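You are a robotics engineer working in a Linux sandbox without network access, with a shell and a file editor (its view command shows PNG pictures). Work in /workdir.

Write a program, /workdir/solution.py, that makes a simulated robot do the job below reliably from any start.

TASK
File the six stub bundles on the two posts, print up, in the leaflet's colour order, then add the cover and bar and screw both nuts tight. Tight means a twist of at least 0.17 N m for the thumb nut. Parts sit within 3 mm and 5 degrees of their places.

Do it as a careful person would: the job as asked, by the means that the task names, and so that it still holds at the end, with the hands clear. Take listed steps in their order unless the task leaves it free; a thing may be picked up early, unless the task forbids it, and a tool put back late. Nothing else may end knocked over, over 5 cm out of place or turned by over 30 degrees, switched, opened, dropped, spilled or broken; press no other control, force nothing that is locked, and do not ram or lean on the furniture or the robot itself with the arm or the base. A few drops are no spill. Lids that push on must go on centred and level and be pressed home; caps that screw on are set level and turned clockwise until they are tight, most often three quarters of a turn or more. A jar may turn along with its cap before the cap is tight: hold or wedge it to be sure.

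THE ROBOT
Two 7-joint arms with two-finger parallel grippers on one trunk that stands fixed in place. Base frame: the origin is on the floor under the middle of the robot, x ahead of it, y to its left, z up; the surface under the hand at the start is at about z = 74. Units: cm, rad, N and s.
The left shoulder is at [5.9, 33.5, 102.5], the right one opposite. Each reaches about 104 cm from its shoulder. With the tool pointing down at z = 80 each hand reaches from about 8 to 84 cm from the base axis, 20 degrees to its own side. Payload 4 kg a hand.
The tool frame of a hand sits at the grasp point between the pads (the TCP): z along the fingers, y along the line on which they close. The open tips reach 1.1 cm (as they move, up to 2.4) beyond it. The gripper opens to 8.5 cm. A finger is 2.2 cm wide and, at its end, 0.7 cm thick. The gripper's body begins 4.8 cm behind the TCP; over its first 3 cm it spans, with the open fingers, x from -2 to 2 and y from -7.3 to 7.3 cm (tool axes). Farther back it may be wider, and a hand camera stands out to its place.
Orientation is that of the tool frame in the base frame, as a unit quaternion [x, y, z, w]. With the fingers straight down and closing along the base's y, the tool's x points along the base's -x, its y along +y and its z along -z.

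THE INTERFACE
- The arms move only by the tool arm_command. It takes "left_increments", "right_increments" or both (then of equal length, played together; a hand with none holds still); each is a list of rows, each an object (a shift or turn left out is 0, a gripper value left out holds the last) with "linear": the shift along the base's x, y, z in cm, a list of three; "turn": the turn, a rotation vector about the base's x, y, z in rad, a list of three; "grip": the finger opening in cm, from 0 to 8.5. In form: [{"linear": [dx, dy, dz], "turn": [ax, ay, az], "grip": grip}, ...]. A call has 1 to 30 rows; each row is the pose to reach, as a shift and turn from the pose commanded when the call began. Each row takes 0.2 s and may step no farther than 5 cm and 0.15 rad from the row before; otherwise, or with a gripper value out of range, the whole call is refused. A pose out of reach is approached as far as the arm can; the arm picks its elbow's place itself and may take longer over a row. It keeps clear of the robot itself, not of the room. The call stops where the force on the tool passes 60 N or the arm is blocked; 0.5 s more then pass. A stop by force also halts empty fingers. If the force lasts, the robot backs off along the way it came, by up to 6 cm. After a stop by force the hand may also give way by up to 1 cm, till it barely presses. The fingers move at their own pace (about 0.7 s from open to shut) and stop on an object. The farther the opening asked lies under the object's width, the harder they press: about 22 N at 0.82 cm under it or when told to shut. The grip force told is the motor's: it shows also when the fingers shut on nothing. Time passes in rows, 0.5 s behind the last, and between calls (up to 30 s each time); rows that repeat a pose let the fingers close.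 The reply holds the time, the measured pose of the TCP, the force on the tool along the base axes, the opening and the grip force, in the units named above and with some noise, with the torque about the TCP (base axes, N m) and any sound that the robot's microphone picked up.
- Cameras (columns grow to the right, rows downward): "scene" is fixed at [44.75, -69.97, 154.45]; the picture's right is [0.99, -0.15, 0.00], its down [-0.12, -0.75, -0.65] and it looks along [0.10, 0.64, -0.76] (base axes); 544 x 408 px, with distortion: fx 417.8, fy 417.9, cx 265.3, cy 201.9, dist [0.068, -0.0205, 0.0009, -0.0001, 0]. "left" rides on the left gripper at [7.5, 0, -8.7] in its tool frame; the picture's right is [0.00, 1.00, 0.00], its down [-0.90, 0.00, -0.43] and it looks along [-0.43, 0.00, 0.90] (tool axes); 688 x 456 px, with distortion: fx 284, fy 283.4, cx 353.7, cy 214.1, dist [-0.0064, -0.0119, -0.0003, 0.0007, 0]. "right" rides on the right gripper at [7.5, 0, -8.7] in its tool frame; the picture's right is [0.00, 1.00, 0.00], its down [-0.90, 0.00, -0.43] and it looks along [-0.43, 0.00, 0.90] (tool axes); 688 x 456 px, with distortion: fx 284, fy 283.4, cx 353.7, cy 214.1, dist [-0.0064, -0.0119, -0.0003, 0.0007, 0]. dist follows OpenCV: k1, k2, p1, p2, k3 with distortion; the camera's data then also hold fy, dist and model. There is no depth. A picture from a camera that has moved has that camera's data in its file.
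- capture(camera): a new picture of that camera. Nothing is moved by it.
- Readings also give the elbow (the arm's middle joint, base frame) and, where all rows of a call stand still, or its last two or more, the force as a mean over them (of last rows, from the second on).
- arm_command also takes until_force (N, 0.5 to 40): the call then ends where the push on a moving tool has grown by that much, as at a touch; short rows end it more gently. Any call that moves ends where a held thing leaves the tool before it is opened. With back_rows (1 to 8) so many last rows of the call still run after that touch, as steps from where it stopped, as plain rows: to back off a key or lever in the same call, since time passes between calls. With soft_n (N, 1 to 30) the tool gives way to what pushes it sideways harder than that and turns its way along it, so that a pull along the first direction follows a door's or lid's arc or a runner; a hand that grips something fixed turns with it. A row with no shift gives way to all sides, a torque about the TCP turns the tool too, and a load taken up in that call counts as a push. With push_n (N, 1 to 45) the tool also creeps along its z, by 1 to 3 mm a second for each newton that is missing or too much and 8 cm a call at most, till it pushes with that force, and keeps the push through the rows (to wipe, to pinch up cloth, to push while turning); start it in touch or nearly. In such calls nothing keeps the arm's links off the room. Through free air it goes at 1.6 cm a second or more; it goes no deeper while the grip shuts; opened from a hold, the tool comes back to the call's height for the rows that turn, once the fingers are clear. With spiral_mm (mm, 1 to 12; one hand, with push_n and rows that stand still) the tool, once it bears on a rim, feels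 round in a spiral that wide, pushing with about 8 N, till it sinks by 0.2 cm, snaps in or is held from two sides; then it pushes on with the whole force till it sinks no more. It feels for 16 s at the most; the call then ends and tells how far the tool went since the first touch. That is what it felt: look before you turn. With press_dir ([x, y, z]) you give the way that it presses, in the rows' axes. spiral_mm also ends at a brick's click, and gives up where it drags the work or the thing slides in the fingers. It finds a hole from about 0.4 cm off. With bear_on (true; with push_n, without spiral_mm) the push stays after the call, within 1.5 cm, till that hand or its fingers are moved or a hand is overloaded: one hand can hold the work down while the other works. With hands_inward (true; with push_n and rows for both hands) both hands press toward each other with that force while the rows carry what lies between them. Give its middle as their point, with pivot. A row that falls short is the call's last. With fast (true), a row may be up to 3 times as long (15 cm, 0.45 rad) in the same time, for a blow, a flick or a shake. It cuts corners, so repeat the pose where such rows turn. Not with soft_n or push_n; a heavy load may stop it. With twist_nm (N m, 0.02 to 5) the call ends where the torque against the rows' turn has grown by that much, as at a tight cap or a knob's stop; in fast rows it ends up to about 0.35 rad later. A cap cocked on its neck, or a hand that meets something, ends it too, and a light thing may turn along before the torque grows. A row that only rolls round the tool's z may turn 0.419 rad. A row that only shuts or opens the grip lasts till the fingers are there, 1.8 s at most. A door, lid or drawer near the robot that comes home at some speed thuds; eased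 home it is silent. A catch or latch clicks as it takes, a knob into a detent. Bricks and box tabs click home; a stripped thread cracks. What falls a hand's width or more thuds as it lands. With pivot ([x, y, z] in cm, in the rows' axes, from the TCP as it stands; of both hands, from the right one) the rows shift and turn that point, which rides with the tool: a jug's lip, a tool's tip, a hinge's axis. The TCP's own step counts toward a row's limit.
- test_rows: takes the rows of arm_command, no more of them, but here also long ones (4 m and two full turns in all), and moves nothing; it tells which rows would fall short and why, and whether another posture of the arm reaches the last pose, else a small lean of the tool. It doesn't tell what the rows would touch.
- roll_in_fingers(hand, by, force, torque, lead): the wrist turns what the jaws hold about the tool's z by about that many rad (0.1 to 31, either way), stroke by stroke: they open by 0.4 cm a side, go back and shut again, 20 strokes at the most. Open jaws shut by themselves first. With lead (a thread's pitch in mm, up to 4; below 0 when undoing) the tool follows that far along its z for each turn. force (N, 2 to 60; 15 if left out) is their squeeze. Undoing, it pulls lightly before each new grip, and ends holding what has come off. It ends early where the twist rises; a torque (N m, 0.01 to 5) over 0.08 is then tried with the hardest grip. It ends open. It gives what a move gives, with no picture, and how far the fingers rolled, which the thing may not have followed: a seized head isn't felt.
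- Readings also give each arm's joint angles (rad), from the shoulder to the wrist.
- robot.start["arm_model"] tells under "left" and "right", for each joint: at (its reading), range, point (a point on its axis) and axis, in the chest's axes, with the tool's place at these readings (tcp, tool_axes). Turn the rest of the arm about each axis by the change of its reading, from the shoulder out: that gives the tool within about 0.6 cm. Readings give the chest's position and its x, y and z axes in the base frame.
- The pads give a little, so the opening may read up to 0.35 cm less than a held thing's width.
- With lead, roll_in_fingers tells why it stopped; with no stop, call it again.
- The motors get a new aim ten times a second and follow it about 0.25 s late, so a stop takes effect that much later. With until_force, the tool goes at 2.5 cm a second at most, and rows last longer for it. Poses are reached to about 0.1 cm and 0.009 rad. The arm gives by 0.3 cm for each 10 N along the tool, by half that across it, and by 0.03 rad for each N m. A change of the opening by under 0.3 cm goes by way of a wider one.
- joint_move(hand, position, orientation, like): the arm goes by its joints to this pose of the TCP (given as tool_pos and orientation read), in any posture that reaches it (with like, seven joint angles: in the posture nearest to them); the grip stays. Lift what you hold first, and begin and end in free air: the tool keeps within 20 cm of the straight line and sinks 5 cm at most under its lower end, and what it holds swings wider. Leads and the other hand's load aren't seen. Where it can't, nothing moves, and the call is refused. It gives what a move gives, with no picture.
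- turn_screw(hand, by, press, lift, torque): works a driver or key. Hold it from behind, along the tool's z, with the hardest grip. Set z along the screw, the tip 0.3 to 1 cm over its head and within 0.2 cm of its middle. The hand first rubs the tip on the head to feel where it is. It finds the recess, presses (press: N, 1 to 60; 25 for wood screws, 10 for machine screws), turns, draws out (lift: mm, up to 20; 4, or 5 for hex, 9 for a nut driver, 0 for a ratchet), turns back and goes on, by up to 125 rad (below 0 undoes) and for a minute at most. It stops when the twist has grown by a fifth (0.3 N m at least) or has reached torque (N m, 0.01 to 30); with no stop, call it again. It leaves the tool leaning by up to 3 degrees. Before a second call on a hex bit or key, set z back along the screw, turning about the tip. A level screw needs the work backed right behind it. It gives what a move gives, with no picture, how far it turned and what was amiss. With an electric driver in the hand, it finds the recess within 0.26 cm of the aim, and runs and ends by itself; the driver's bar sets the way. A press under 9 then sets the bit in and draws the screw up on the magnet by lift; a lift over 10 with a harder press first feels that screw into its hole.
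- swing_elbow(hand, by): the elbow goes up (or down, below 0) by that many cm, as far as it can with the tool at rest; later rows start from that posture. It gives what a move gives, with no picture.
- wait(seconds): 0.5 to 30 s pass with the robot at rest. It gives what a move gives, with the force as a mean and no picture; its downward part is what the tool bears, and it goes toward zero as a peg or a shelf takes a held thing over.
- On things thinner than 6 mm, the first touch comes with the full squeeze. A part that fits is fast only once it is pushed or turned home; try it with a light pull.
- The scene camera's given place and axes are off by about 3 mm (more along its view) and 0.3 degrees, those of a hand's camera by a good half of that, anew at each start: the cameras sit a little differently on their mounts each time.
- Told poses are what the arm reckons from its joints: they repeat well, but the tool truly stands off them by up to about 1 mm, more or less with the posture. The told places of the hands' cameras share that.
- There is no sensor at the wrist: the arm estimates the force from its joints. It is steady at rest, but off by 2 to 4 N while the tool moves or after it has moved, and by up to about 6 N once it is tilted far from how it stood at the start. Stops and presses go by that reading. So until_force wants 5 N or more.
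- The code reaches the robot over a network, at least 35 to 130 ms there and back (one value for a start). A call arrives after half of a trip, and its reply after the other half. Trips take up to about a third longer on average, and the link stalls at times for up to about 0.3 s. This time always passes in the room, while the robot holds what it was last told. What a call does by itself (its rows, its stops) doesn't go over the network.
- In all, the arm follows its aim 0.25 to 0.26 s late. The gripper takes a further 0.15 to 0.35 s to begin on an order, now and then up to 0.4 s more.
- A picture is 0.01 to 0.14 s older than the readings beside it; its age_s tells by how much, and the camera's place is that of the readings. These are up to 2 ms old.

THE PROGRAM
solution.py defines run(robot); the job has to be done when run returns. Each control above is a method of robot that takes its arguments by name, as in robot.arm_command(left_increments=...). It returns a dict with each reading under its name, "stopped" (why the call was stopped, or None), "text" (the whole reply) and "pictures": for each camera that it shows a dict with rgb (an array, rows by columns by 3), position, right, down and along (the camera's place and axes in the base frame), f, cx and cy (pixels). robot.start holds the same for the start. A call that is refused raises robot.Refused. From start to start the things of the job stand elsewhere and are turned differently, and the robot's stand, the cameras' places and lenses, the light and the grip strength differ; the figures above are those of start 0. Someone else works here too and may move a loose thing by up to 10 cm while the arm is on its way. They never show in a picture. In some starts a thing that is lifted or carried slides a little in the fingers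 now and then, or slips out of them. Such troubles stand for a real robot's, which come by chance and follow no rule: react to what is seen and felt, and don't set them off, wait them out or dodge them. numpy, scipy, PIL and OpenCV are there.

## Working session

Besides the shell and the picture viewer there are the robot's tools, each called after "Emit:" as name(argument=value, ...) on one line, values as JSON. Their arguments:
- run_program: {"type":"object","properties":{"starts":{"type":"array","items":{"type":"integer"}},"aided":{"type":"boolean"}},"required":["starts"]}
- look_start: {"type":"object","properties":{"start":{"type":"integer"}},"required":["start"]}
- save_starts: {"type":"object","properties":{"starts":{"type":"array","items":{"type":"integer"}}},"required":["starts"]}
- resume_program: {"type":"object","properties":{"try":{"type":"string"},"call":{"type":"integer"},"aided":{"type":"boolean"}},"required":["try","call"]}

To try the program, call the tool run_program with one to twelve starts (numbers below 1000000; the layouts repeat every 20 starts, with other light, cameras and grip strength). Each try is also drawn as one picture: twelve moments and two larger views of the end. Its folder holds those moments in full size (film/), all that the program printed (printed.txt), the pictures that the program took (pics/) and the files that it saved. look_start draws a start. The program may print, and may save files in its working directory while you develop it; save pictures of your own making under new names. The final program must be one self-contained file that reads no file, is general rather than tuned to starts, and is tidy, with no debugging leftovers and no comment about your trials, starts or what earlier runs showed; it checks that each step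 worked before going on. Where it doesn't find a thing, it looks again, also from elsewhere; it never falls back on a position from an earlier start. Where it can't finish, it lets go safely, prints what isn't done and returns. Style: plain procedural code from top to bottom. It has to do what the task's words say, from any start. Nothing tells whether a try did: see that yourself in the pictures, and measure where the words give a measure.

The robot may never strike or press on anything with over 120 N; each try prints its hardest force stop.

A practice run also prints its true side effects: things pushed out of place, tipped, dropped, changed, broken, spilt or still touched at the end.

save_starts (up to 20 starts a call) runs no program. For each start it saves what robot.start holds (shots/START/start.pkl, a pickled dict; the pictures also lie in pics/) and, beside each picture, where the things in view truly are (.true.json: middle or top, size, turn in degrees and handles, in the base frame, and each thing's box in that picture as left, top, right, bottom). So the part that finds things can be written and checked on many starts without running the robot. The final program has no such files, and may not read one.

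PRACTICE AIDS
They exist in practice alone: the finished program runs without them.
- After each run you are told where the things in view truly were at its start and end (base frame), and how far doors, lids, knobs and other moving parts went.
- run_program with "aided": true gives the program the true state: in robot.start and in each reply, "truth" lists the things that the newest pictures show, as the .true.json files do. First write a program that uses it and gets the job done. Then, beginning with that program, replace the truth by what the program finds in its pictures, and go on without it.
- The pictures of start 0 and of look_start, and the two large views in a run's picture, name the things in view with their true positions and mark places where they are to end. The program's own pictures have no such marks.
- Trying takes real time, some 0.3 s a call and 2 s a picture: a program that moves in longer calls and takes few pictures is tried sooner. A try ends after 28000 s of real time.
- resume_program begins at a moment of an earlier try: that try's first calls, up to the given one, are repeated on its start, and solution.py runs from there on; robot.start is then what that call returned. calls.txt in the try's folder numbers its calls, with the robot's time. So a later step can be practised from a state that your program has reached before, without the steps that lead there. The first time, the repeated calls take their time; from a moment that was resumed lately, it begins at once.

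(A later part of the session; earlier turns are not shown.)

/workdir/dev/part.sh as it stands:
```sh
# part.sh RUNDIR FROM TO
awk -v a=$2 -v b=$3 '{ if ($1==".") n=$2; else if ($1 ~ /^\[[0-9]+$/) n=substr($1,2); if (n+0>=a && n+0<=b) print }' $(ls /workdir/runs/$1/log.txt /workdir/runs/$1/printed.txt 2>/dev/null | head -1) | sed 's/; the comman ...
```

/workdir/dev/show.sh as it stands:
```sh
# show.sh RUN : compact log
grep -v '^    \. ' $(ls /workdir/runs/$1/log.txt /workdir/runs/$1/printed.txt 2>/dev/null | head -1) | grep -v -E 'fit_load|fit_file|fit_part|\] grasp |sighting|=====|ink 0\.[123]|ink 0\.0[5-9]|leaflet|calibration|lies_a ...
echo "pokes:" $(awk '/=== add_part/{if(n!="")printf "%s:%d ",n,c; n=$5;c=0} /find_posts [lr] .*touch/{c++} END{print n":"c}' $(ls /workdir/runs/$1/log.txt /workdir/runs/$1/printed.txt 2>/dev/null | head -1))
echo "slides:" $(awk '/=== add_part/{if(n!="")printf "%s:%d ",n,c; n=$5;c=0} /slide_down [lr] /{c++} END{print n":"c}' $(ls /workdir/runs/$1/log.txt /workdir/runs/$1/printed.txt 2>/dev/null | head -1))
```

```bash
cd /workdir/dev; cat s3_plan.py
```

```text
# ---------------------------------------------------------------- choosing grasps and places

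def opening_for(kind):
    return SIZE[kind][1] + 1.3


def on_table(job, name, pose):
    return tilt_of(pose) < 0.03 and pose[2, 3] - SIZE[kind_of(name)][2] < job["table"] + 0.2


def on_edge(name, pose):
    return tilt_of(pose) > 0.75 and (kind_of(name) == "nut" or abs(pose[2, 1]) > abs(pose[2, 0]))


def grasp_of(kind, yaw=0.0, pitch=0.0, roll=0.0, shift=0.0, bite=0.0):
    """The tool's pose in a part's frame, closing across its width.

    The tips go past its top edges by the bite or, with none given, down to what the part lies on.
    """
    width, thickness = SIZE[kind][1:]
    sine, cosine = abs(np.sin(roll)), np.cos(roll)
    if bite:
        depth = (sine * width - cosine * thickness) / 2 + bite
    else:
        depth = (thickness / 2 - sine * (width / 2 + 0.7) - {"bundle": 0.05, "nut": 0.15}.get(kind, 0.02)) / cosine
    along, height = shift - 0.8 * np.clip(pitch / 0.3, -1, 1), 1.1 * abs(np.sin(pitch)) - depth
    tips = frame((along, 0, height), turn([0, pitch, 0]) @ DOWN)
    return flat(z=-thickness / 2, yaw=yaw) @ frame(rotation=turn([roll, 0, 0])) @ tips @ flat(z=-tip_reach(width))


def held_squarely(kind, held):
    """Whether a part that sits so in the fingers can be slid down the posts."""
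    width, thickness = SIZE[kind][1:]
    slant, bite = held @ frame(rotation=DOWN), tip_reach(width) - held[2, 3]
    return (tilt_of(slant) < 0.08 and abs(slant[1, 2]) * width < 0.15 and abs(held[0, 3]) < 0.9
            and 0.4 * thickness < bite < thickness + 0.3)


def grasp_yaws(kind):
    return np.arange(12) * np.pi / 6 if kind == "nut" else [0.0, np.pi]


def grasp_room(job, name, pose):
    """The room that the open hand has at this pose, and on its way there."""
    balls = hand_balls(opening_for(kind_of(name)))
    way = np.array([pose @ flat(z=-back) for back in (0, 1, 3, 6, 9)])
    bulky = balls[balls[:, 3] > 1.5]
    return min(clearance(obstacles(job, name), balls, way), lowest_of(bulky, pose) - job["table"] - 1.0,
               clearance(obstacles(job, name), bulky, way) - 0.5)


def closing_room(job, name, pose):
    """The room that the finger tips have, also over the table, while they close at this pose."""
    balls = np.vstack([hand_balls(SIZE[kind_of(name)][1]), hand_balls(opening_for(kind_of(name)))])
    return min(clearance(obstacles(job, name), balls, pose) + 0.1, lowest_of(balls, pose) - job["table"])


def seats(job, name):
    """Where the part may end, in the file's frame, each with the post that a nut would take."""
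    kind = kind_of(name)
    top = stack_height(job["stack"]) + SIZE[kind][2]
    if kind == "nut":
        return [(flat(x, y, THREAD_START + SIZE[kind][2], yaw), post) for post, (x, y) in enumerate(POSTS)
                for yaw in grasp_yaws(kind) if post not in job["nutted"]]
    if kind == "bar":
        return [(flat(0, POSTS[0][1], top, yaw), None) for yaw in (0, np.pi)]
    return [(flat(z=top), None)]


def over_posts(job, hand, name, held, seat, gap):
    """The tool's pose that brings the held part's underside this far above the tips of the posts."""
    thickness = SIZE[kind_of(name)][2]
    part = job["things"]["file"] @ raised(seat, POST_HEIGHT + gap + thickness - seat[2, 3])
    return within_reach(job, hand, part @ inverse(held), apply(held, -UP * thickness))


def choose_seat(job, hand, name, held, start):
    """The seat that this hand can best bring the part to, its post, and the tilt that it takes; or None."""
    options = []
    for seat, post in seats(job, name):
        if length(apply(job["things"]["file"], seat[:3, 3]) - job["shoulder"][hand]) > WRIST_REACH[1] + 6:
            continue
        pose = over_posts(job, hand, name, held, seat, 0.3)
        tilt = tilt_of(pose @ held)
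        if (tilt < (0.06 if kind_of(name) == "nut" else 0.02) and reachable(job, hand, pose)
                and clearance(solids_of(job, "leaflet"), hand_balls(7.0), np.array([pose, raised(pose, -7)])) > 0.3):
            turning = abs(wrist_posture(job, hand, pose)[1] - wrist_posture(job, hand, start)[1])
            options.append((turning + 100 * tilt + 0.3 * wrist_posture(job, hand, pose)[1] ** 2, seat, post, tilt))
    return min(options, key=lambda option: option[0])[1:] if options else None


def grasp_slants(kind, lying):
    """Choices of pitch, roll, shift and bite, each with its cost, the plainest first."""
    width, thickness = SIZE[kind][1:]
    steepest = 0.55 * (thickness - 0.25) / (width + 0.8) if lying else 0.36
    bites = [0] if lying else [min(0.42, thickness), 0.62, 0.82]
    slants = lattice(span(0.54 if lying else 0.84, 0.06), [0] if kind == "nut" else span(steepest, 0.03),
                     {"nut": [0], "bar": [-4, 0, 4]}.get(kind, span(4.4, 2.2)), bites)
    costs = np.abs(slants[:, :3]) @ [3.0, 2 * width, 1.4 / width] + 2 * slants[:, 0] ** 2 + 4 * slants[:, 1] ** 2
    if not lying:
        upright = (np.abs(slants[:, :3]) * [1, width, 1] < [0.07, 0.15, 1]).all(1)
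        costs += 3 * np.abs(slants[:, 3] - np.where(upright, thickness - 0.05, 0.82))
    return zip(np.sort(costs), slants[costs.argsort()])


def choose_grasp(job, name, part):
    """The hand and the tool's pose to take a part with, square and fit for filing it if that can be; or None."""
    kind, lying = kind_of(name), on_table(job, name, part)
    least, best = np.inf, None
    for cost, slant in grasp_slants(kind, lying):
        if cost > least:
            break
        slanted = grasp_of(kind, 0.0, *slant)
        square = held_squarely(kind, inverse(slanted))
        if cost + 3 * (not square) > least:
            continue
        for hand, yaw in itertools.product(SIDE, grasp_yaws(kind)):
            pose = part @ flat(yaw=yaw) @ slanted
            if not reachable(job, hand, pose):
                continue
            room = 9.0 if lying else closing_room(job, name, pose)
            room = min(room, grasp_room(job, name, pose) - 0.2 * lying) if room > 0 else room
            total = cost + 0.1 * wrist_posture(job, hand, pose)[1] ** 2 + 40 * max(0.0, 0.25 - room)
            total += 0.2 * (hand != job["hand"])
            if room > 0 and total < least:
                choice = square and choose_seat(job, hand, name, inverse(pose) @ part, pose)
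                total += min(2.5, 100 * choice[2]) if choice else 3
                if total < least:
                    least, best = total, (hand, pose)
    return best


def free_places(job, name):
    """Poses for the part on bare table, within the area that the things were found in, and their room."""
    kind = kind_of(name)
    spots = [spot for spot in lattice(np.arange(30, 75, 2.0), span(46, 2.0))
             if cv2.pointPolygonTest(job["area"], tuple(spot), True) > 1.0]
    poses = np.array([flat(z=job["table"] + SIZE[kind][2], yaw=yaw) for yaw in np.arange(12) * np.pi / 6])
    poses = np.repeat(poses[None], len(spots), 0)
    poses[:, :, :2, 3] = np.array(spots)[:, None]
    poses = poses.reshape(-1, 4, 4)
    face = apply(poses, face_of(kind, 1.5))
    room = np.min([box_distance(solid, face).min(1) for solid in obstacles(job, name)], 0)
    return poses[room > 1.5], room[room > 1.5]


def as_set_down(held):
    """How the part would sit with its sides flat on the pads, and pitched no more than the camera has room for."""
    pitch = min(np.arctan2(held[0, 2], -held[2, 2]), 0.65)
    righting = turn(np.cross(held[:3, 2], [np.sin(pitch), 0, -np.cos(pitch)]))
    return frame(2 * UP, righting) @ frame(-2 * UP) @ held


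def choose_place(job, load, shunned):
    """The tool's pose to set the load down so that a hand can take it upright and file it."""
    hand, name, kind = load["hand"], load["name"], kind_of(load["name"])
    start = tool(job, hand)
    places, room = free_places(job, name)
    poses = places @ inverse(as_set_down(load["held"]))
    turning = np.abs(wrap(np.arctan2(poses[:, 1, 1], poses[:, 0, 1]) - np.arctan2(start[1, 1], start[0, 1])))
    costs = (length(poses[:, :3, 3] - start[:3, 3]) + length(places[:, :3, 3] - job["things"]["file"][:3, 3])
             + 12 * turning + 15 * np.maximum(0, 4.5 - room))
    for place, pose in zip(places[costs.argsort()], poses[costs.argsort()]):
        if not reachable(job, hand, raised(pose, 3)) or any(apart(pose, other)[0] < 10 for other in shunned):
            continue
        for taker, yaw in itertools.product(SIDE, (0, np.pi)):
            grasp = grasp_of(kind, yaw)
            taking = place @ grasp
            if (length(wrist_way(job, taker, taking)) < WRIST_REACH[1] - 2 and reachable(job, taker, taking)
                    and abs(wrist_posture(job, taker, taking)[1]) < 2.5 and grasp_room(job, name, taking) > 0.7
                    and grasp_room(job, name, pose) > 0.5 and choose_seat(job, taker, name, inverse(grasp), taking)):
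                return pose
    raise Trouble("there is no free place to set it down")


def drag_shifts(job, name):
    """Shifts along the table that free the part from what it lies on or beside, the best first."""
    part, ways = job["things"][name], circle((0, 0), 1, 24)[:, :3]
    if on_edge(name, part):
        ways = ways[np.abs(ways @ part[:3, 2]) > 0.75 * np.sin(tilt_of(part))]
    shifts = ways[:, None] * np.arange(13)[:, None]
    face = apply(part, face_of(kind_of(name), 0.9)) * [1, 1, 0] + UP * (job["table"] + 0.5)
    gaps = np.array([box_distance(solid, shifts[:, :, None] + face) for solid in obstacles(job, name)])
    ramming = np.cumsum(np.maximum(np.diff(np.clip(0.5 - gaps, 0, 1).mean(-1)), 0).sum(0), -1)[:, 2:]
    crowding = np.clip(2.5 - gaps.min((0, -1)), 0, 4)[:, 3:]
    shifts = shifts[:, 3:].reshape(-1, 3)
    inside = np.array([cv2.pointPolygonTest(job["area"], tuple(end), True) for end in (part[:3, 3] + shifts)[:, :2]])
    costs = (30 * ramming + crowding).ravel() + 0.1 * length(shifts) + 0.3 * np.maximum(4 - inside, 0)
    return shifts[costs.argsort()]


def tips_on(job, hand, point, yaw):
    """The pose of the nearly shut hand that has the lowest of its finger tips on the point."""
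    pose = tool_pose(point, yaw)
    for _ in range(3):
        tips = apply(pose, finger_tips(1.0))
        pose = frame(point - np.average(tips, 0, np.exp(20 * (tips[:, 2].min() - tips[:, 2])))) @ pose
        pose = within_reach(job, hand, pose, UP * tip_reach(1.0))
    return pose


def choose_drag(job, name):
    """The hand and the tool's poses that drag a part with the finger tips bearing on it; or None."""
    kind, part = kind_of(name), job["things"][name]
    middle, solids, balls = part[:3, 3], obstacles(job, name), hand_balls(1.0)
    if on_edge(name, part):
        corners = apply(part, corners_of(kind))
        middle = corners[corners[:, 2].argsort()[-4:]].mean(0)
    alongs = [0.0] if kind == "nut" else np.array([0, -0.2, 0.2, -0.38, 0.38]) * SIZE[kind][0]
    holds = [(along, hand, tips_on(job, hand, middle + along * part[:3, 0], bearing(job, hand, middle) + np.pi + roll))
             for along, hand, roll in itertools.product(alongs, SIDE, span(1.6, 0.4))]
    for shift in drag_shifts(job, name)[:40]:
        options = []
        for along, hand, pose in holds:
            way = np.array([raised(pose, 4)] + [frame(share * shift) @ pose for share in np.linspace(0, 1, 8)])
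            room, lean = clearance(solids, balls, way), length(lean_and_yaw(pose)[0])
            if room > 0.1 and stretch(job, hand, middle) < 82 and reachable(job, hand, way[-1]):
                astride = abs(pose[:3, 0] @ part[:3, 0]) if kind != "nut" else abs(pose[:3, 1] @ part[:3, 2])
                options.append((0.2 * abs(along) + astride + 3 * lean - 3 * min(room, 0.8), hand, way[1:]))
        if options:
            return min(options, key=lambda option: option[0])[1:]
    return None


def choose_shove(job, name):
    """The hand and the tool's poses that shove a part by its end, along what it leans on."""
    kind, part = kind_of(name), job["things"][name]
    solids, balls, options = obstacles(job, name), hand_balls(1.0), []
    middle = apply(part, corners_of(kind)).mean(0) - 0.4 * UP
    steps = np.linspace(-2.5 - SIZE[kind][0] / 2, 4.0, 12)
    for sense, aside, hand, quarter in itertools.product((-1, 1), span(0.8, 0.4), SIDE, range(4)):
        way = sense * unit(part[:3, 0] * [1, 1, 0])
        points = middle + aside * np.cross(UP, way) + steps[:, None] * way
        poses = [tips_on(job, hand, point, yaw_of(part) + quarter * np.pi / 2) for point in points]
        room = clearance(solids, balls, np.array([raised(poses[0], 4)] + poses))
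        if room > 0.1 and all(reachable(job, hand, pose) for pose in poses):
            ahead = (points + way * SIZE[kind][0]) * [1, 1, 0] + UP * job["table"]
            gap = min(box_distance(solid, ahead).min() for solid in obstacles(job, name, "file"))
            inside = cv2.pointPolygonTest(job["area"], tuple(ahead[-1, :2]), True)
            cost = abs(aside) + 3 * max(length(lean_and_yaw(pose)[0]) for pose in poses) - 3 * min(room, 0.6)
            options.append((cost - min(gap, 4.0) - 0.5 * min(inside, 0.0), hand, poses))
    if not options:
        raise Trouble("no hand can get at it")
    return min(options, key=lambda option: option[0])[1:]
```

```bash
cd /workdir/dev; cat s4_look.py
```

```text
# ---------------------------------------------------------------- finding things

def look_past(job, hand, *names):
    """A new view in which whatever lies behind the named things is ignored."""
    view = look(job, hand)
    view["solids"] = [solid for name in names if name in job["things"] for solid in solids_of(job, name)]
    return view


def find_leaflet(job):
    """Read the colour order, from as many places as it takes."""
    for hand, x, y, z, yaw in (("right", 64, -12, 108, 0.0), ("left", 64, 12, 108, 0.0), ("right", 68, -22, 104, -0.3),
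                               ("left", 68, 22, 104, 0.3), ("right", 58, -5, 110, 0.0), ("left", 70, 0, 104, -0.1)):
        take_over(job, hand)
        travel(job, hand, tool_pose((x, y, z), yaw, turn(UP * yaw) @ [0, -0.78, 0]))
        reading = read_leaflet(look(job, hand), job["table"])
        if reading:
            job["things"]["leaflet"] = reading[0]
            return reading[1]
    raise Trouble("the leaflet could not be read")


def levels(job, name):
    """The heights at which the part's top face may be: on the table, and at first, for some, on their rest."""
    lying = job["table"] + SIZE[kind_of(name)][2]
    return [lying, lying + REST_HEIGHT] if name in {"cover", "bar"} - job["handled"] else [lying]


def lies_level(job, name, pose):
    """Whether the thing lies flat at one of its levels; only a part that has been handled may lie on others."""
    heights = apply(pose, rim(kind_of(name))[:, :3])[:, 2]
    return np.ptp(heights) < 0.35 and (name not in job["handled"] or pose[2, 3] < levels(job, name)[0] + 0.6)


def ruled_out(job, name, pose):
    """Whether this place was searched in vain, or is that of the nut that is not being looked for."""
    places = [place[:3, 3] for place in job["searched"]]
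    if kind_of(name) == "nut":
        places += [other[:3, 3] for thing, other in job["things"].items() if thing != name and kind_of(thing) == "nut"]
        places += [apply(job["things"]["file"], (*POSTS[post], POST_HEIGHT)) for post in job["nutted"]]
    return any(length(place - pose[:3, 3]) < 1.8 for place in places)


def file_sightings(job, view):
    """The poses at which this view may show the file, each with the belief in it."""
    plates = plates_of(job["stack"])
    pile = stack_height(plates)
    for top in likely_places(view, plates[-1] if plates else "file", levels(job, "file")[0] + pile, 3):
        for guess in (top @ flat(z=-pile), top @ flat(z=-pile, yaw=np.pi)):
            pose, support = fit_file(job, view, guess, 1.0)
            if not plates:
                yield pose, support * min(1.0, 0.4 + post_support(job, view, pose))
            elif apart(pose, job["things"]["file"])[1] < np.pi / 2:
                yield pose, support


def part_sightings(job, view, name):
    """The poses at which this view may show the part, each with the belief in it."""
    for height in levels(job, name)[::-1]:
        for guess in likely_places(view, name, height, {"nut": 4, "bar": 6}.get(kind_of(name), 1)):
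            if not ruled_out(job, name, guess):
                yield fit_part(view, name, guess)


def best_sighting(job, views, name):
    """The most credible pose of the thing in these views, or None; steep views count for more."""
    best, found = 0.5, None
    for view in views:
        for pose, belief in file_sightings(job, view) if name == "file" else part_sightings(job, view, name):
            belief *= 0.7 + 0.3 * unit(camera_pose(view)[:3, 3] - pose[:3, 3])[2]
            belief *= 0.6 + 0.4 * visible(view, apply(pose, rim(kind_of(name))[:, :3])).mean()
            if belief > best:
                best, found = belief, pose
        if best > 0.9:
            break
    return found


def askew_sighting(job, views, name):
    """The pose of a part that may lie any way, on the table or on other things; or None."""
    supports = [box(flat(z=job["table"]), (400, 400, 10))] + obstacles(job, name)
    least, found = 0.6 if name == "bar" else 0.9, None
    for view in views:
        eye = camera_pose(view)[:3, 3]
        group = sorted(views, key=lambda other: length(camera_pose(other)[:3, 3] - eye))[:3]
        for pose, misfit in (bar_fits if name == "bar" else coloured_fits)(group, name, job["table"], supports):
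            printed = box_distance(solids_of(job, "leaflet")[0], pose[:3, 3]) < 1.5
            if misfit < least and not printed and not ruled_out(job, name, pose):
                least, found = misfit, pose
        if least < 0.3:
            break
    return found


def survey(job, names):
    """Look over the table with both hands for the named things; gives those that were not found."""
    rounds = [[(64, 14, 104, 0.05, 0.2), (41, 14, 108, 0.0, 0.0), (52, 38, 106, 0.6, 0.0)],
              [(66, 30, 96, 0.5, 0.25), (62, 4, 96, 0.5, 0.1), (40, 8, 100, 1.2, 0.0), (40, 40, 100, 1.6, 0.0)]]
    missing, views = list(names), []
    for stations, sighting in zip(rounds + [[]], (best_sighting, best_sighting, askew_sighting)):
        for hand, (x, y, z, yaw, lean) in itertools.product((job["hand"], OTHER[job["hand"]]), stations):
            take_over(job, hand)
            goal = tool_pose((x, SIDE[hand] * y, z), SIDE[hand] * yaw, (0, -lean, 0))
            travel(job, hand, within_reach(job, hand, goal), grip=8.5)
            views.insert(0, look_past(job, hand, *{"leaflet", "file"} - set(names)))
        for name in [name for name in missing if stations or name != "file"]:
            pose = sighting(job, views, name)
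            if pose is not None:
                note(job, name, pose)
                missing.remove(name)
        if not missing:
            break
    return missing


def note(job, name, pose):
    """Remember where a thing is; one that is nearly level at a known height is taken to be just so."""
    if lies_level(job, name, pose):
        pose = flat(*pose[:2, 3], min(levels(job, name), key=lambda level: abs(level - pose[2, 3])), yaw_of(pose))
        if name == "cover" and not on_table(job, name, pose):
            job["things"]["rest"] = pose @ flat(y=2.7, z=-SIZE["cover"][2])
    job["things"][name] = pose


def feel_table(job, hand):
    """Measure the table's height by touching a bare place."""
    places, room = free_places(job, "bare nut")
    start = tool(job, hand)
    costs = length(places[:, :3, 3] - start[:3, 3]) + 20 * np.maximum(0, 8 - room)
    goals = (tool_pose(place[:3, 3] + 2.5 * UP, lean_and_yaw(start)[1]) for place in places[costs.argsort()])
    goal = next((goal for goal in goals if reachable(job, hand, goal) and grasp_room(job, "bare nut", goal) > 2), None)
    if goal is None:
        return
    travel(job, hand, goal, grip=4.0)
    felt = feel_down(job, hand, 3.0)
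    if abs(felt - job["table"]) < 0.7:
        job["things"] = {name: raised(pose, felt - job["table"]) for name, pose in job["things"].items()}
        job["table"] = felt
    rise(job, hand)


def calibrate(job, hand):
    """Find how the hand's camera truly sits, from views of the bundles at several turns of the hand."""
    handy = job["shoulder"][hand] + [42, -SIDE[hand] * 12, -28]
    stations = (1.7, 1, 7, 12.0), (1.5, 4, -9, 20.5), (0.0, -4, 0, 12.0), (-1.4, 4, 9, 20.5), (-1.5, 1, -7, 12.0)
    for choice in (0, 0, 1, 2):
        take_over(job, hand)
        middles = np.array([job["things"][name][:3, 3] for name in BUNDLES])
        middle = middles[length(middles - handy).argsort()[choice]]
        ahead, sense = bearing(job, hand, middle) + np.pi, np.copysign(1, roll_of(job, hand))
        views = []
        for roll, *place in stations:
            goal = flat(*middle, ahead + sense * roll) @ frame(place, DOWN)
            travel(job, hand, within_reach(job, hand, goal), grip=8.5)
            views.append(look_past(job, hand, "leaflet", "file"))
        if adjust_camera(job, job["correction"][hand], views):
            return
        job["correction"][hand][:] = 0
        survey(job, BUNDLES)
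    raise Trouble("the %s hand's camera could not be adjusted" % hand)


def adjust_camera(job, correction, views):
    """Fit the camera's correction, and the bundles' places with it, to the views; tells whether they all agree."""
    model, seen = rim("bundle"), []
    for view, (number, name) in itertools.product(views, enumerate(BUNDLES)):
        guess = job["things"][name]
        if (visible(view, apply(guess, model[:, :3])).mean() > 0.6
                and unit(camera_pose(view)[:3, 3] - guess[:3, 3])[2] > 0.55):
            pose, belief = fit_part(view, name, guess, span(0.7, 0.7), room=1.5)
            if belief > 0.7:
                seen.append((view, number, trust(view, model, pose), find_edges(view, model, pose, 2.0)))
    if np.bincount([sighting[1] for sighting in seen], minlength=1).max() < len(views) - 1:
        return False
    # The unknowns: the camera's shift, turn, zoom and centre, the bias of edges, and each bundle's place.
    doubt = np.r_[0.3, 0.3, 0.5, [0.006] * 3, 0.01, 3.0, 3.0, 0.3, [2.0, 2.0, 0.2] * len(BUNDLES)]

    def errors(scaled):
        values = scaled * doubt
        correction[:] = values[:9]
        poses = [job["things"][name] @ flat(x, y, 0, yaw)
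                 for name, (x, y, yaw) in zip(BUNDLES, values[10:].reshape(-1, 3))]
        misses = [(edge_errors(view, model, poses[number], edges) - values[9]) * edges[2] * weight
                  for view, number, weight, edges in seen]
        return np.concatenate(misses + [scaled])

    rough = least_squares(errors, np.zeros(len(doubt)), loss="soft_l1", f_scale=0.5).x
    misses = errors(least_squares(errors, rough, loss="cauchy", f_scale=0.8).x)[:-len(doubt)]
    return np.median(np.abs(misses).reshape(len(seen), -1), 1).max() < 0.5


def look_at(job, name, spot):
    """A view of where the thing was, from a hand that has that place at this spot of its tool frame."""
    point = job["things"][name][:3, 3]
    hand = min(SIDE, key=lambda side: max(60, stretch(job, side, point)) + 8 * (side != job["hand"]))
    take_over(job, hand)
    rolls = np.clip(roll_of(job, hand), -2.4, 2.4), -2.4, 2.4, -1.2, 1.2, 0.0
    goals = [tool_pose(point, bearing(job, hand, point) + np.pi + roll) @ inverse(frame(spot)) for roll in rolls]
    goals = [within_reach(job, hand, goal, spot) for goal in goals]
    solids, balls = obstacles(job), hand_balls(8.5)
    best = max(goals, key=lambda goal: min(2.0, clearance(solids, balls, goal)) + reachable(job, hand, goal))
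    travel(job, hand, best, grip=8.5)
    return look_past(job, hand, *{"leaflet", "file"} - {name})


def sighting_from_around(job, views, name):
    """The pose of the part, be it level or askew, that several near views agree on; or None."""
    fits = [(None, 0.0)]
    for sighting, belief in ((best_sighting, 0.6), (askew_sighting, 0.7)):
        guess = sighting(job, views, name)
        if guess is not None:
            fits += [(guess, belief), refine(views, rim(kind_of(name)), guess, [1.0, 1.0, 1.0, 0.15, 0.15, 0.2])]
            if fits[-1][1] > 0.93:
                break
    return max(fits, key=lambda fit: fit[1])[0]


def find_again(job, name):
    """Look for a part that is not where it was: around that place from three sides, and else everywhere."""
    found = False
    for _ in range(5):
        before = job["things"][name]
        views = [look_at(job, name, spot) for spot in ((6, 0, 20), (3, 13, 17), (3, -13, 17))]
        pose = sighting_from_around(job, views, name)
        if pose is None:
            job["searched"].append(before)
        else:
            note(job, name, pose)
            found = lies_level(job, name, pose) or length((pose - before)[:2, 3]) < 7
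        if found or (pose is None and survey(job, [name])):
            break
    job["searched"].clear()
    if not found:
        raise Trouble("it is nowhere to be seen")


def sight_file(job, view):
    """Refresh the file's pose from a near view; tells whether it showed where it was expected."""
    file, belief = fit_file(job, view, job["things"]["file"], 0.7)
    if belief > 0.55:
        note(job, "file", file)
    return belief > 0.55


def examine_file(job):
    """Make sure of the file's place and of the side that its posts are on; gives a near view of it."""
    for again in (False, True):
        view = look_at(job, "file", (3, 0, 13))
        pose = best_sighting(job, [view], "file")
        if pose is not None:
            note(job, "file", pose)
        if pose is not None or sight_file(job, view) or again or survey(job, ["file"]):
            return view
```

```bash
cd /workdir/dev; cat z_dbg.py; grep -n "def fit_file" -A32 s1_vision.py; grep -n "def outline" -A45 s*.py | cut -d- -f3- | head -90; python build.py skip
```

```text
# ================================================================ DEV ONLY
import pickle, sys, time, traceback, os
np.set_printoptions(precision=2, suppress=True, linewidth=200)
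import builtins
_LOG = open("log.txt", "w", buffering=1)
def print(*a):
    builtins.print(*a, file=_LOG)
    if str(a[0]).startswith(("Filed", "Stopped")): builtins.print(*a)
_S = {"n": 0, "calls": 0, "job": None, "t": 0.0, "truth": None}


def _p(pose):
    return "(%.2f %.2f %.2f y%.1f t%.1f)" % (*pose[:3, 3], np.degrees(yaw_of(pose)), np.degrees(tilt_of(pose)))


def _log(*a):
    print("[%d %.0fs]" % (_S["calls"], _S["t"]), *a)


def _draw(view, model, pose, text):
    k = 2
    im = cv2.resize(np.ascontiguousarray(view['lens']['rgb'][:, :, ::-1]), None, fx=k, fy=k, interpolation=cv2.INTER_CUBIC)
    X = apply(pose, model[:, :3]); px = (project(view, X) + 0.5) * k - 0.5
    for q, v in zip(px, visible(view, X)):
        if v: cv2.circle(im, (int(q[0] * 16), int(q[1] * 16)), 18, (0, 255, 0), -1, cv2.LINE_AA, 4)
    cv2.putText(im, text, (10, 50), 0, 0.9, (0, 0, 255), 2)
    _S["n"] += 1
    cv2.imwrite("o%03d_c%03d_%s.jpg" % (_S["n"], _S["calls"], text.split(":")[0].replace(" ", "_")), im, [1, 85])


def _near_truth(pose):
    if not _S["truth"]: return ""
    ts = _S["truth"]["things"] if isinstance(_S["truth"], dict) else _S["truth"]
    t = min(ts, key=lambda t: np.hypot(*(np.array(t["centre"][:2]) - pose[:2, 3])) + abs(min(t["foot_top_z"][1], 75.4 if t["name"].startswith("two") else 999) - pose[2, 3]))
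    return "TRUE %s %s top%s y%s t%s" % (t["name"][:6], t["centre"][:2], t["foot_top_z"][1], t["yaw"], t["tilt"])


class _Robot:
    def __init__(self, robot):
        self._r, self.start, self.Refused = robot, robot.start, robot.Refused

    def __getattr__(self, name):
        def call(**kw):
            _S["calls"] += 1
            try:
                r = getattr(self._r, name)(**kw)
            except self.Refused as e:
                _log("REFUSED", name, e); raise
            _S["t"] = r.get("time_s", _S["t"])
            if r.get("truth"): _S["truth"] = r["truth"]
            if name != "capture":
                h = kw.get("hand") or ("left" if "left_increments" in kw else "right")
                who = [f.name for f in traceback.extract_stack()[-7:-1] if f.name not in ("send", "follow", "move", "w", "run", "add_part")]
                print("    . %d %s %s %s w%.2f g%.0f F%s Tz%.2f q7=%.2f %.1fs %s %s" % (_S["calls"], ">".join(who[-2:]), h[0], r[h + "_tool_pos"], r[h + "_width"], r[h + "_grip_force"], r[h + "_force"], r[h + "_torque"][2], r[h + "_joint angles"][6], _S["t"], (r["stopped"] or "").replace("the force on the tool changed by as much as was asked", "touch")[:150], r.get("sound", "")))
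                if name != "arm_command":
                    print("      ", {k: v for k, v in r.items() if not k.startswith(("left", "right", "chest", "text", "truth", "pic"))}, r[h + "_torque"])
            return r
        return call


def _wrap(name, after=None, before=None):
    f = globals()[name]
    def w(*a, **k):
        if before: before(*a, **k)
        t = time.process_time()
        try:
            r = f(*a, **k)
        except Trouble:
            if name == "fit_load": after(None, 0, *a, **k)
            raise
        if after: after(r, time.process_time() - t, *a, **k)
        return r
    globals()[name] = w


def _caller():
    return sys._getframe(3).f_code.co_name


def _a_fit_part(r, dt, view, name, guess, *a, **k):
    if _caller() in ("part_sightings", "adjust_camera", "borne_out", "<listcomp>"): return
    _log("fit_part", name, _p(r[0]), "b%.2f" % r[1], "moved %.2f" % apart(r[0], guess)[0], _near_truth(r[0]))
    _draw(view, outline(kind_of(name)), r[0], "part %s: %.2f" % (name, r[1]))


def _a_fit_file(r, dt, job, view, guess, *a, **k):
    if _caller() == "file_sightings": return
    _log("fit_file", _p(r[0]), "b%.2f" % r[1], "moved %.2f" % apart(r[0], guess)[0], _near_truth(r[0]))
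    _draw(view, file_outline(job, view, r[0]), r[0], "file: %.2f" % r[1])


def _a_fit_load(r, dt, view, load, *a, **k):
    pose = view["tool"] @ load["held"]
    _log("fit_load", load["name"], "held", load["held"][:3, 3], np.degrees(turn_of(load["held"] @ frame(rotation=DOWN))), _p(pose), _near_truth(pose))
    solids, view["solids"] = view["solids"], []
    _draw(view, outline(kind_of(load["name"])), pose, "load %s" % load["name"])
    view["solids"] = solids


def _dump(job, name):
    _log("=========== add_part", name)
    pickle.dump({k: v for k, v in job.items() if k != "robot"}, open("job_%03d.pkl" % _S["calls"], "wb"))


def _a_look(r, dt, job, hand):
    pickle.dump({"picture": r["lens"], "hand": hand, "truth": _S["truth"], "job": {k: v for k, v in job.items() if k != "robot" and k != "now"}, "now": {k: v for k, v in job["now"].items() if k != "pictures"}}, open("view_%03d.pkl" % _S["calls"], "wb"))


_wrap("fit_part", _a_fit_part)
_wrap("fit_file", _a_fit_file)
_wrap("fit_load", _a_fit_load)
_wrap("look", _a_look)
_wrap("add_part", before=_dump)
_wrap("screw_tight", before=_dump)
_wrap("best_sighting", lambda r, dt, job, views, name: _log("sighting", name, r is not None and _p(r), "%.1fs" % dt))
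_wrap("read_leaflet", lambda r, dt, *a: _log("leaflet", r and (_p(r[0]), r[1])))
_wrap("feel_table", lambda r, dt, job, hand: _log("table", job["table"]))
_wrap("calibrate", lambda r, dt, job, hand: _log("calibration", hand, job["correction"][hand] * [1, 1, 1, 57.3, 57.3, 57.3, 100, 1, 1]))
_wrap("choose_grasp", lambda r, dt, job, name, part: _log("no grasp", name, "%.1fs" % dt) if not r else _log("grasp", name, r[0], r[1][:3, 3], "lean", np.degrees(lean_and_yaw(r[1])[0]), "yaw %.0f" % np.degrees(lean_and_yaw(r[1])[1]), "%.1fs" % dt))
_wrap("lies_at", lambda r, dt, job, view, name, seat: (r or abs(yaw_of(seat)) < 0.01) and (_log("lies_at", name, r, _near_truth(job["things"]["file"] @ seat)), _draw(view, rim(kind_of(name)), job["things"]["file"] @ seat, "lies %s: %s" % (name, r))))
_wrap("ink_share", lambda r, dt, *a: _log("ink %.3f" % r))
_wrap("feel_down", lambda r, dt, *a: _log("felt %.2f" % r, _caller()))
_wrap("sighting_from_around", lambda r, dt, job, views, name: (_log("AROUND", name, r is not None and (_p(r), _near_truth(r))), [_draw(v, rim(kind_of(name)), r, "around %s" % name) for v in views if r is not None]))
_wrap("choose_drag", lambda r, dt, job, name: _log("DRAG", name, r and (r[0], r[1][0][:3, 3], r[1][-1][:3, 3]), "%.1fs" % dt))
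_wrap("choose_shove", lambda r, dt, job, name: _log("SHOVE", name, r and (r[0], r[1][0][:3, 3], r[1][-1][:3, 3]), "%.1fs" % dt))
_wrap("turn_over", before=lambda job, load: _log("TURN OVER", load["name"]))
_wrap("askew_sighting", lambda r, dt, job, views, name: (_log("ASKEW", name, r is not None and _p(r), "%.1fs" % dt),))
_wrap("adjust_camera", lambda r, dt, *a: r or _log("ADJUST FAILED"))
_run = run


def run(robot):
    robot = _Robot(robot)
    if SKIP: globals()["screw_tight"] = lambda job, post: None
    if not RESUME:
        _run(robot)
    else:
        job = pickle.loads(RESUME)
        job["robot"], job["now"] = robot, (robot.start if "right_tool_pos" in robot.start else job["now"])
        _S["calls"] = RESUME_CALL
        resumed(job)
    _log("END")
432:def fit_file(job, view, guess, room):
433-    """The pose of the file near the guess, and the belief in it from 0 to 1.
434-
435-    The stack has play on the posts, so its top is left out of the last, fine fit while a post is bare.
436-    """
437-    plates = plates_of(job["stack"])
438-    top = [rim(kind_of(name)) + [0, 0, stack_height(plates), 0, 0, 0] for name in plates[-1:]]
439-    model = np.vstack([file_outline(job, view, guess)] + top * (1 + len(job["nutted"])))
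440-    step = np.clip(length(camera_pose(view)[:3, 3] - guess[:3, 3]) / 140, 0.12, 0.3)
441-    changes = lattice(span(room, step), span(room, step), [0], [0], [0], span(room / 9, step / 8))
442-    pose, support = max((refine([view], model, start, [1.0, 1.0, 0.05, 0.001, 0.001, 0.2])
443-                         for start in (guess, best_match(view, model, nudged(guess, changes)))), key=lambda fit: fit[1])
444-    if len(job["nutted"]) < len(POSTS):
445-        pose = refine([view], file_outline(job, view, pose), pose, [0.1, 0.1, 0.03, 0.001, 0.001, 0.015])[0]
446-    return pose, support
447-
448-
449-def post_support(job, view, pose):
450-    """The share of the bare posts' flanks that show as edges."""
451-    model = file_outline(job, view, pose)
452-    model = model[model[:, 5] == 1]
453-    edges = find_edges(view, model, pose, 1.5)
454-    return float(np.mean(edges[2] * (np.abs(edge_errors(view, model, pose, edges)) < 1.5)))
455-
456-
457-def read_leaflet(view, table):
458-    """The leaflet's pose and the colours of its steps 2 to 7; None if it can't be read."""
459-    darkest = view["rgb"].min(2) + 1
460-    paper = cv2.morphologyEx(darkest, cv2.MORPH_CLOSE, np.ones((61, 61), np.uint8))
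461-    ink = cv2.GaussianBlur(np.minimum(1 - darkest / paper, 0.5) * ~view["masked"], (0, 0), 2.5)
462-    across, up = LEAFLET_CELL
463-    cells = np.array([((column - 1.5) * across, (1 - row) * up - 1.2, 0) for row in range(3) for column in range(4)])
464-    drawn = (cells[:, None] + [(-2, 0.8, 0), (2, -0.4, 0), (0, -1.5, 0)]).reshape(-1, 3)
s1_vision.py:117:def outline(kind):
    radius = 0.275 if kind == "nut" else 0.325
    return np.vstack([rim(kind)] + [circle(hole, radius, 12) for hole in HOLES[kind]])


def in_picture(view, model, pose):
    """The pixels of an outline and its directions there."""
    pixels = project(view, apply(pose, model[:, :3]))
    return pixels, unit(project(view, apply(pose, model[:, :3] + 0.01 * model[:, 3:])) - pixels)


def edge_match(view, model, poses):
    """For each pose and each point of the outline, how well an edge of the picture runs along it there."""
    pixels, along = in_picture(view, model, poses)
    edges = sample(view["edges"], pixels)
    match = edges[..., 0] * (along[..., 0] ** 2 - along[..., 1] ** 2) + edges[..., 1] * 2 * along.prod(-1)
    return np.where(sample(view["masked"], pixels), 0.4, match)


def best_match(view, model, poses):
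    return poses[edge_match(view, model[::2], poses).mean(1).argmax()]


def find_edges(view, model, pose, reach):
    """For each point of an outline: the edge's pixel within reach, its normal, and a weight."""
    pixels, along = in_picture(view, model, pose)
    across = along[:, ::-1] * [1, -1]
    steps = np.arange(-reach - 1.0, reach + 1.01, 0.25)
    profile = 0
    for aside in (-1.2, 0.0, 1.2):
        where = ((pixels + aside * along)[:, None] + steps[:, None] * across[:, None]).astype(np.float32)
        profile = profile + cv2.remap(view["rgb"], where[..., 0], where[..., 1], cv2.INTER_CUBIC) / 3
    slope = np.sqrt(((profile[:, 4:] - profile[:, :-4]) ** 2).mean(2))
    peaks = np.where((slope[:, 1:-1] >= slope[:, :-2]) & (slope[:, 1:-1] >= slope[:, 2:]), slope[:, 1:-1], 0)
    rows, best = np.arange(len(model)), (peaks * np.exp(-0.5 * (steps[3:-3] / reach) ** 2)).argmax(1)
    before, top, after = (slope[rows, best + i] for i in range(3))
    offset = steps[3:-3][best] + 0.125 * np.clip((after - before) / np.maximum(2 * top - before - after, 1e-6), -1, 1)
    weight = np.clip((peaks[rows, best] - 2.0) / 5.0, 0, 1) * visible(view, apply(pose, model[:, :3]))
    return pixels + offset[:, None] * across, across, weight


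def edge_errors(view, model, pose, edges):
    return ((project(view, apply(pose, model[:, :3])) - edges[0]) * edges[1]).sum(-1)


def trust(view, model, pose):
1985 lines
```

Emit:
run_program(starts=[231], aided=true)

```text
start 231: the program ran to its end; ended at 564 s after 350 calls; force stops 0; side effects: none; picture: runs/025_start231/film.png
truly, at the start (base frame, cm): two-post bill file middle [67.6, -13.9, 78.4], turned -32.0 degrees; blue stub bundle middle [49.5, -44.6, 74.4], turned 1.0 degrees; yellow stub bundle middle [57.9, 5.5, 74.4], turned -102.0 degrees; orange stub bundle middle [46.8, -12.7, 74.4], turned 178.0 degrees; green stub bundle middle [78.2, 24.7, 74.4], turned 9.0 degrees; pink stub bundle middle [56.4, 24.2, 74.4], turned 115.0 degrees; purple stub bundle middle [42.2, -30.3, 74.4], turned -100.0 degrees; red file cover middle [73.9, 8.5, 75.3], turned -74.0 degrees; clamp bar middle [80.7, 10.5, 75.4], turned -74.0 degrees; thumb nut middle [54.3, -31.0, 74.7], turned -97.0 degrees; thumb nut middle [69.2, -31.2, 74.7], turned 143.0 degrees; cover rest middle [76.6, 9.3, 74.6], turned -74.0 degrees
truly, at the end (base frame, cm): two-post bill file middle [67.6, -13.8, 78.4], turned -32.0 degrees; blue stub bundle middle [67.7, -13.8, 75.8], turned -32.0 degrees; yellow stub bundle middle [67.6, -13.9, 76.7], turned -32.0 degrees; orange stub bundle middle [67.6, -13.8, 77.6], turned -32.0 degrees; green stub bundle middle [67.6, -13.8, 78.5], turned -31.0 degrees; pink stub bundle middle [67.6, -13.8, 79.4], turned -32.0 degrees; purple stub bundle middle [67.6, -13.9, 80.3], turned -32.0 degrees; red file cover middle [67.6, -13.8, 80.9], turned -32.0 degrees; clamp bar middle [68.5, -12.6, 81.3], turned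 -31.0 degrees; thumb nut middle [65.5, -10.6, 82.7], turned -69.0 degrees
Stopped: a nut did not come tight. Not on the file: nothing. Nuts not tight: 2.
```

```bash
cd /workdir/dev; bash show.sh 025_start231 | tail -5; grep calibration ../runs/025_start231/log.txt;  bash part.sh 025_start231 300 350
```

```text
[227 384s] AROUND purple ('(58.02 -22.02 74.90 y-29.9 t0.7)', 'TRUE purple [58.0, -22.1] top74.9 y-30.0 t0')
Stopped: a nut did not come tight. Not on the file: nothing. Nuts not tight: 2.
[350 564s] END
pokes: blue:0 yellow:0 orange:0 green:0 pink:0 purple:0 cover:0 bar:0 first:0 second:0
slides: blue:1 yellow:1 orange:1 green:4 pink:1 purple:1 cover:1 bar:2 first:1 second:1
[29 58s] calibration left [-0.14 -0.11  0.1   0.33 -0.08 -0.15 -0.32 -0.86 -1.16]
[40 75s] calibration right [ 0.03  0.16  0.08 -0.06 -0.09 -0.06  0.11  0.42 -0.43]
. 300 carry>pick_up r [68.05, -0.1, 79.97] w1.60 g35 F[-0.4, -1.4, -1.7] Tz-0.04 q7=-1.42 502.5s  
. 301 look_beside_load>travel r [59.93, -18.44, 86.78] w1.60 g35 F[0.0, -1.2, -1.4] Tz-0.03 q7=-0.66 504.8s  
[302 505s] fit_load bar held [-0.1   0.04  1.95] [-0.04  0.19  0.02] (59.82 -18.42 84.83 y147.9 t0.2) TRUE clamp  [59.9, -18.4] top84.9 y-32.0 t0
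[302 505s] fit_file (67.59 -13.94 75.49 y-32.0 t0.0) b0.79 moved 0.14 TRUE two-po [67.6, -13.9] top82.8 y-32.0 t0
. 303 carry>find_posts r [68.53, -12.66, 86.81] w1.60 g35 F[-0.6, -1.2, -0.8] Tz-0.11 q7=-0.76 506.4s  
. 304 find_posts>centre_on r [68.55, -12.54, 85.64] w1.60 g35 F[-0.8, -1.8, -1.6] Tz-0.15 q7=-0.76 507.4s  
. 305 find_posts>centre_on r [68.54, -12.55, 85.63] w1.60 g35 F[-0.8, -1.9, -1.5] Tz-0.12 q7=-0.76 508.4s  
. 306 find_posts>centre_on r [68.54, -12.56, 85.63] w1.60 g35 F[-0.7, -1.6, -1.4] Tz-0.11 q7=-0.76 509.4s  
. 307 carry>find_posts r [68.59, -12.62, 84.59] w1.60 g35 F[-0.9, -0.3, -0.9] Tz-0.05 q7=-0.75 511.6s  
. 308 carry>slide_down r [68.59, -12.58, 83.8] w1.60 g35 F[-0.4, -0.6, -0.1] Tz-0.11 q7=-0.76 513.4s stopped in row 4: touch
. 309 carry>slide_down r [68.56, -12.6, 83.53] w1.60 g35 F[-1.6, -1.2, 1.7] Tz-0.10 q7=-0.75 514.4s  
. 310 let_go>set_grip r [68.55, -12.63, 83.43] w2.88 g0 F[-0.1, -0.3, 1.2] Tz-0.09 q7=-0.75 515.5s  
. 311 carry>rise r [68.52, -12.74, 86.59] w2.92 g0 F[0.0, -0.9, -0.6] Tz-0.04 q7=-0.76 516.5s  
[312 516s] lies_at bar True TRUE clamp  [68.5, -12.6] top81.6 y-32.0 t0
[312 516s] =========== add_part first nut
[312 516s] grasp first nut right [ 54.35 -31.    76.55] lean [ 0. -0.  0.] yaw 180 0.1s
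. 313 approach>travel r [54.29, -31.01, 82.54] w6.00 g0 F[-0.4, -1.4, 0.7] Tz-0.07 q7=0.04 518.8s  
[314 519s] fit_part first nut (54.35 -31.02 75.46 y-0.0 t0.0) b1.00 moved 0.02 TRUE thumb  [54.3, -31.0] top75.4 y-97.0 t0
[314 519s] grasp first nut right [ 54.35 -31.02  76.55] lean [ 0. -0.  0.] yaw 180 0.1s
. 315 pick_up>travel r [54.41, -31.02, 78.94] w3.80 g0 F[0.4, -1.6, -0.4] Tz-0.07 q7=0.04 520.1s  
. 316 carry>pick_up r [54.33, -30.97, 76.28] w3.80 g0 F[-0.8, -0.9, 0.7] Tz0.00 q7=0.04 523.1s stopped in row 11: touch
. 317 carry>pick_up r [54.41, -31.02, 76.51] w3.80 g0 F[-1.0, 0.1, -0.4] Tz-0.06 q7=0.06 524.1s  
. 318 close_on>set_grip r [54.41, -31.01, 76.51] w2.48 g33 F[-1.1, -0.1, -0.2] Tz-0.08 q7=0.06 525.3s  
[319 525s] fit_load first nut held [-0.09  0.03  1.07] [   0.25   -0.15 -179.64] (54.32 -31.04 75.44 y-0.0 t0.1) TRUE thumb  [54.3, -31.0] top75.4 y-97.0 t0
. 320 carry>pick_up r [54.38, -31.07, 80.02] w2.48 g33 F[-1.3, -1.1, 0.2] Tz-0.03 q7=0.05 526.7s  
. 321 look_beside_load>travel r [62.45, -21.27, 86.86] w2.48 g33 F[-0.8, -2.4, -0.7] Tz-0.07 q7=0.28 528.3s  
[322 528s] fit_load first nut held [-0.09  0.04  1.07] [   0.3    -0.16 -179.64] (62.39 -21.34 85.79 y27.9 t0.1) TRUE thumb  [62.4, -21.3] top85.7 y-69.0 t0
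[322 528s] fit_file (67.55 -13.83 75.47 y-32.0 t0.0) b0.84 moved 0.12 TRUE two-po [67.6, -13.9] top82.8 y-32.0 t0
. 323 carry>find_posts r [65.5, -10.66, 86.7] w2.48 g34 F[-0.5, -3.4, -1.0] Tz-0.09 q7=0.13 529.8s  
. 324 find_posts>centre_on r [65.46, -10.47, 85.69] w2.48 g33 F[-1.8, -2.3, 1.0] Tz0.01 q7=0.13 530.7s  
. 325 find_posts>centre_on r [65.51, -10.5, 85.7] w2.48 g33 F[-2.0, -2.4, 1.0] Tz-0.07 q7=0.13 531.7s  
. 326 find_posts>centre_on r [65.57, -10.57, 85.55] w2.48 g33 F[-1.5, -1.6, 0.8] Tz-0.02 q7=0.13 532.9s  
. 327 carry>find_posts r [65.51, -10.59, 84.65] w2.48 g33 F[1.0, -3.2, 1.2] Tz0.00 q7=0.12 534.9s  
. 328 carry>slide_down r [65.51, -10.62, 84.51] w2.48 g33 F[-0.4, -4.0, 5.0] Tz-0.11 q7=0.12 535.9s  
. 329 let_go>set_grip r [65.51, -10.61, 84.5] w3.72 g0 F[-1.2, -1.2, 0.6] Tz-0.13 q7=0.13 537.5s  
. 330 carry>rise r [65.45, -10.54, 86.59] w3.72 g0 F[-0.7, -1.4, -0.6] Tz-0.13 q7=0.12 538.5s  
[331 538s] lies_at first nut True TRUE thumb  [65.5, -10.6] top83.4 y-69.0 t0
[331 538s] =========== add_part second nut
[331 538s] grasp second nut right [ 69.24 -31.15  76.55] lean [ 0. -0.  0.] yaw 180 0.0s
. 332 approach>travel r [69.19, -31.14, 82.38] w6.04 g0 F[-0.9, -1.4, -0.5] Tz-0.11 q7=0.02 540.7s  
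[333 541s] fit_part second nut (69.24 -31.16 75.46 y-0.0 t0.0) b1.00 moved 0.01 TRUE thumb  [69.2, -31.2] top75.4 y143.0 t0
[333 541s] grasp second nut right [ 69.24 -31.16  76.55] lean [ 0. -0.  0.] yaw 180 0.0s
. 334 pick_up>travel r [69.25, -31.2, 78.98] w3.72 g0 F[-0.8, -1.8, 0.4] Tz-0.04 q7=0.01 542.4s  
. 335 carry>pick_up r [69.22, -31.17, 76.28] w3.72 g0 F[-1.3, -2.0, 1.0] Tz-0.10 q7=0.01 545.6s stopped in row 12: touch
. 336 carry>pick_up r [69.21, -31.17, 76.47] w3.72 g0 F[-0.9, -1.8, -0.6] Tz-0.14 q7=0.02 546.4s  
. 337 close_on>set_grip r [69.21, -31.17, 76.47] w2.48 g39 F[-0.8, -1.8, -0.4] Tz-0.14 q7=0.02 548.3s  
[338 548s] fit_load second nut held [-0.02  0.04  1.03] [   0.29   -0.19 -179.65] (69.19 -31.21 75.44 y-0.0 t0.1) TRUE thumb  [69.2, -31.2] top75.4 y143.0 t1
. 339 carry>pick_up r [69.17, -31.1, 79.97] w2.32 g34 F[-0.5, -2.1, -1.4] Tz-0.10 q7=0.02 549.7s  
. 340 look_beside_load>travel r [62.44, -21.13, 86.84] w2.32 g34 F[-0.3, -0.2, 0.1] Tz-0.10 q7=0.27 551.3s  
[341 551s] fit_load second nut held [-0.03  0.04  1.03] [   0.24   -0.19 -179.65] (62.44 -21.18 85.81 y28.0 t0.2) TRUE thumb  [62.4, -21.2] top85.8 y-173.0 t1
[341 551s] fit_file (67.60 -13.82 75.45 y-32.1 t0.0) b0.86 moved 0.04 TRUE two-po [67.6, -13.9] top82.8 y-32.0 t0
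. 342 carry>find_posts r [71.41, -14.36, 86.74] w2.32 g35 F[-0.4, -2.5, -0.9] Tz0.05 q7=0.21 552.8s  
. 343 find_posts>centre_on r [71.39, -14.23, 85.49] w2.32 g34 F[-0.7, -1.4, -0.2] Tz0.07 q7=0.21 553.8s  
. 344 find_posts>centre_on r [71.46, -14.31, 85.68] w2.32 g34 F[-1.0, -1.5, -0.2] Tz-0.11 q7=0.21 554.7s  
. 345 carry>find_posts r [71.43, -14.33, 84.59] w2.32 g35 F[-2.4, -2.8, 0.2] Tz-0.10 q7=0.21 556.9s  
. 346 carry>slide_down r [71.42, -14.31, 84.48] w2.32 g34 F[-3.9, -3.9, 4.0] Tz-0.03 q7=0.21 557.9s  
. 347 let_go>set_grip r [71.42, -14.31, 84.49] w3.80 g0 F[-1.4, -0.6, 0.6] Tz-0.11 q7=0.21 559.7s  
. 348 carry>rise r [71.46, -14.24, 86.55] w3.80 g0 F[-0.5, -0.3, -1.4] Tz-0.01 q7=0.21 560.9s  
[349 561s] lies_at second nut True TRUE thumb  [71.4, -14.3] top83.4 y-173.0 t0
Stopped: a nut did not come tight. Not on the file: nothing. Nuts not tight: 2.
. 350 park>travel r [37.93, -48.96, 102.42] w3.80 g0 F[-1.0, -1.3, -0.7] Tz-0.05 q7=0.26 564.3s  
[350 564s] END
```

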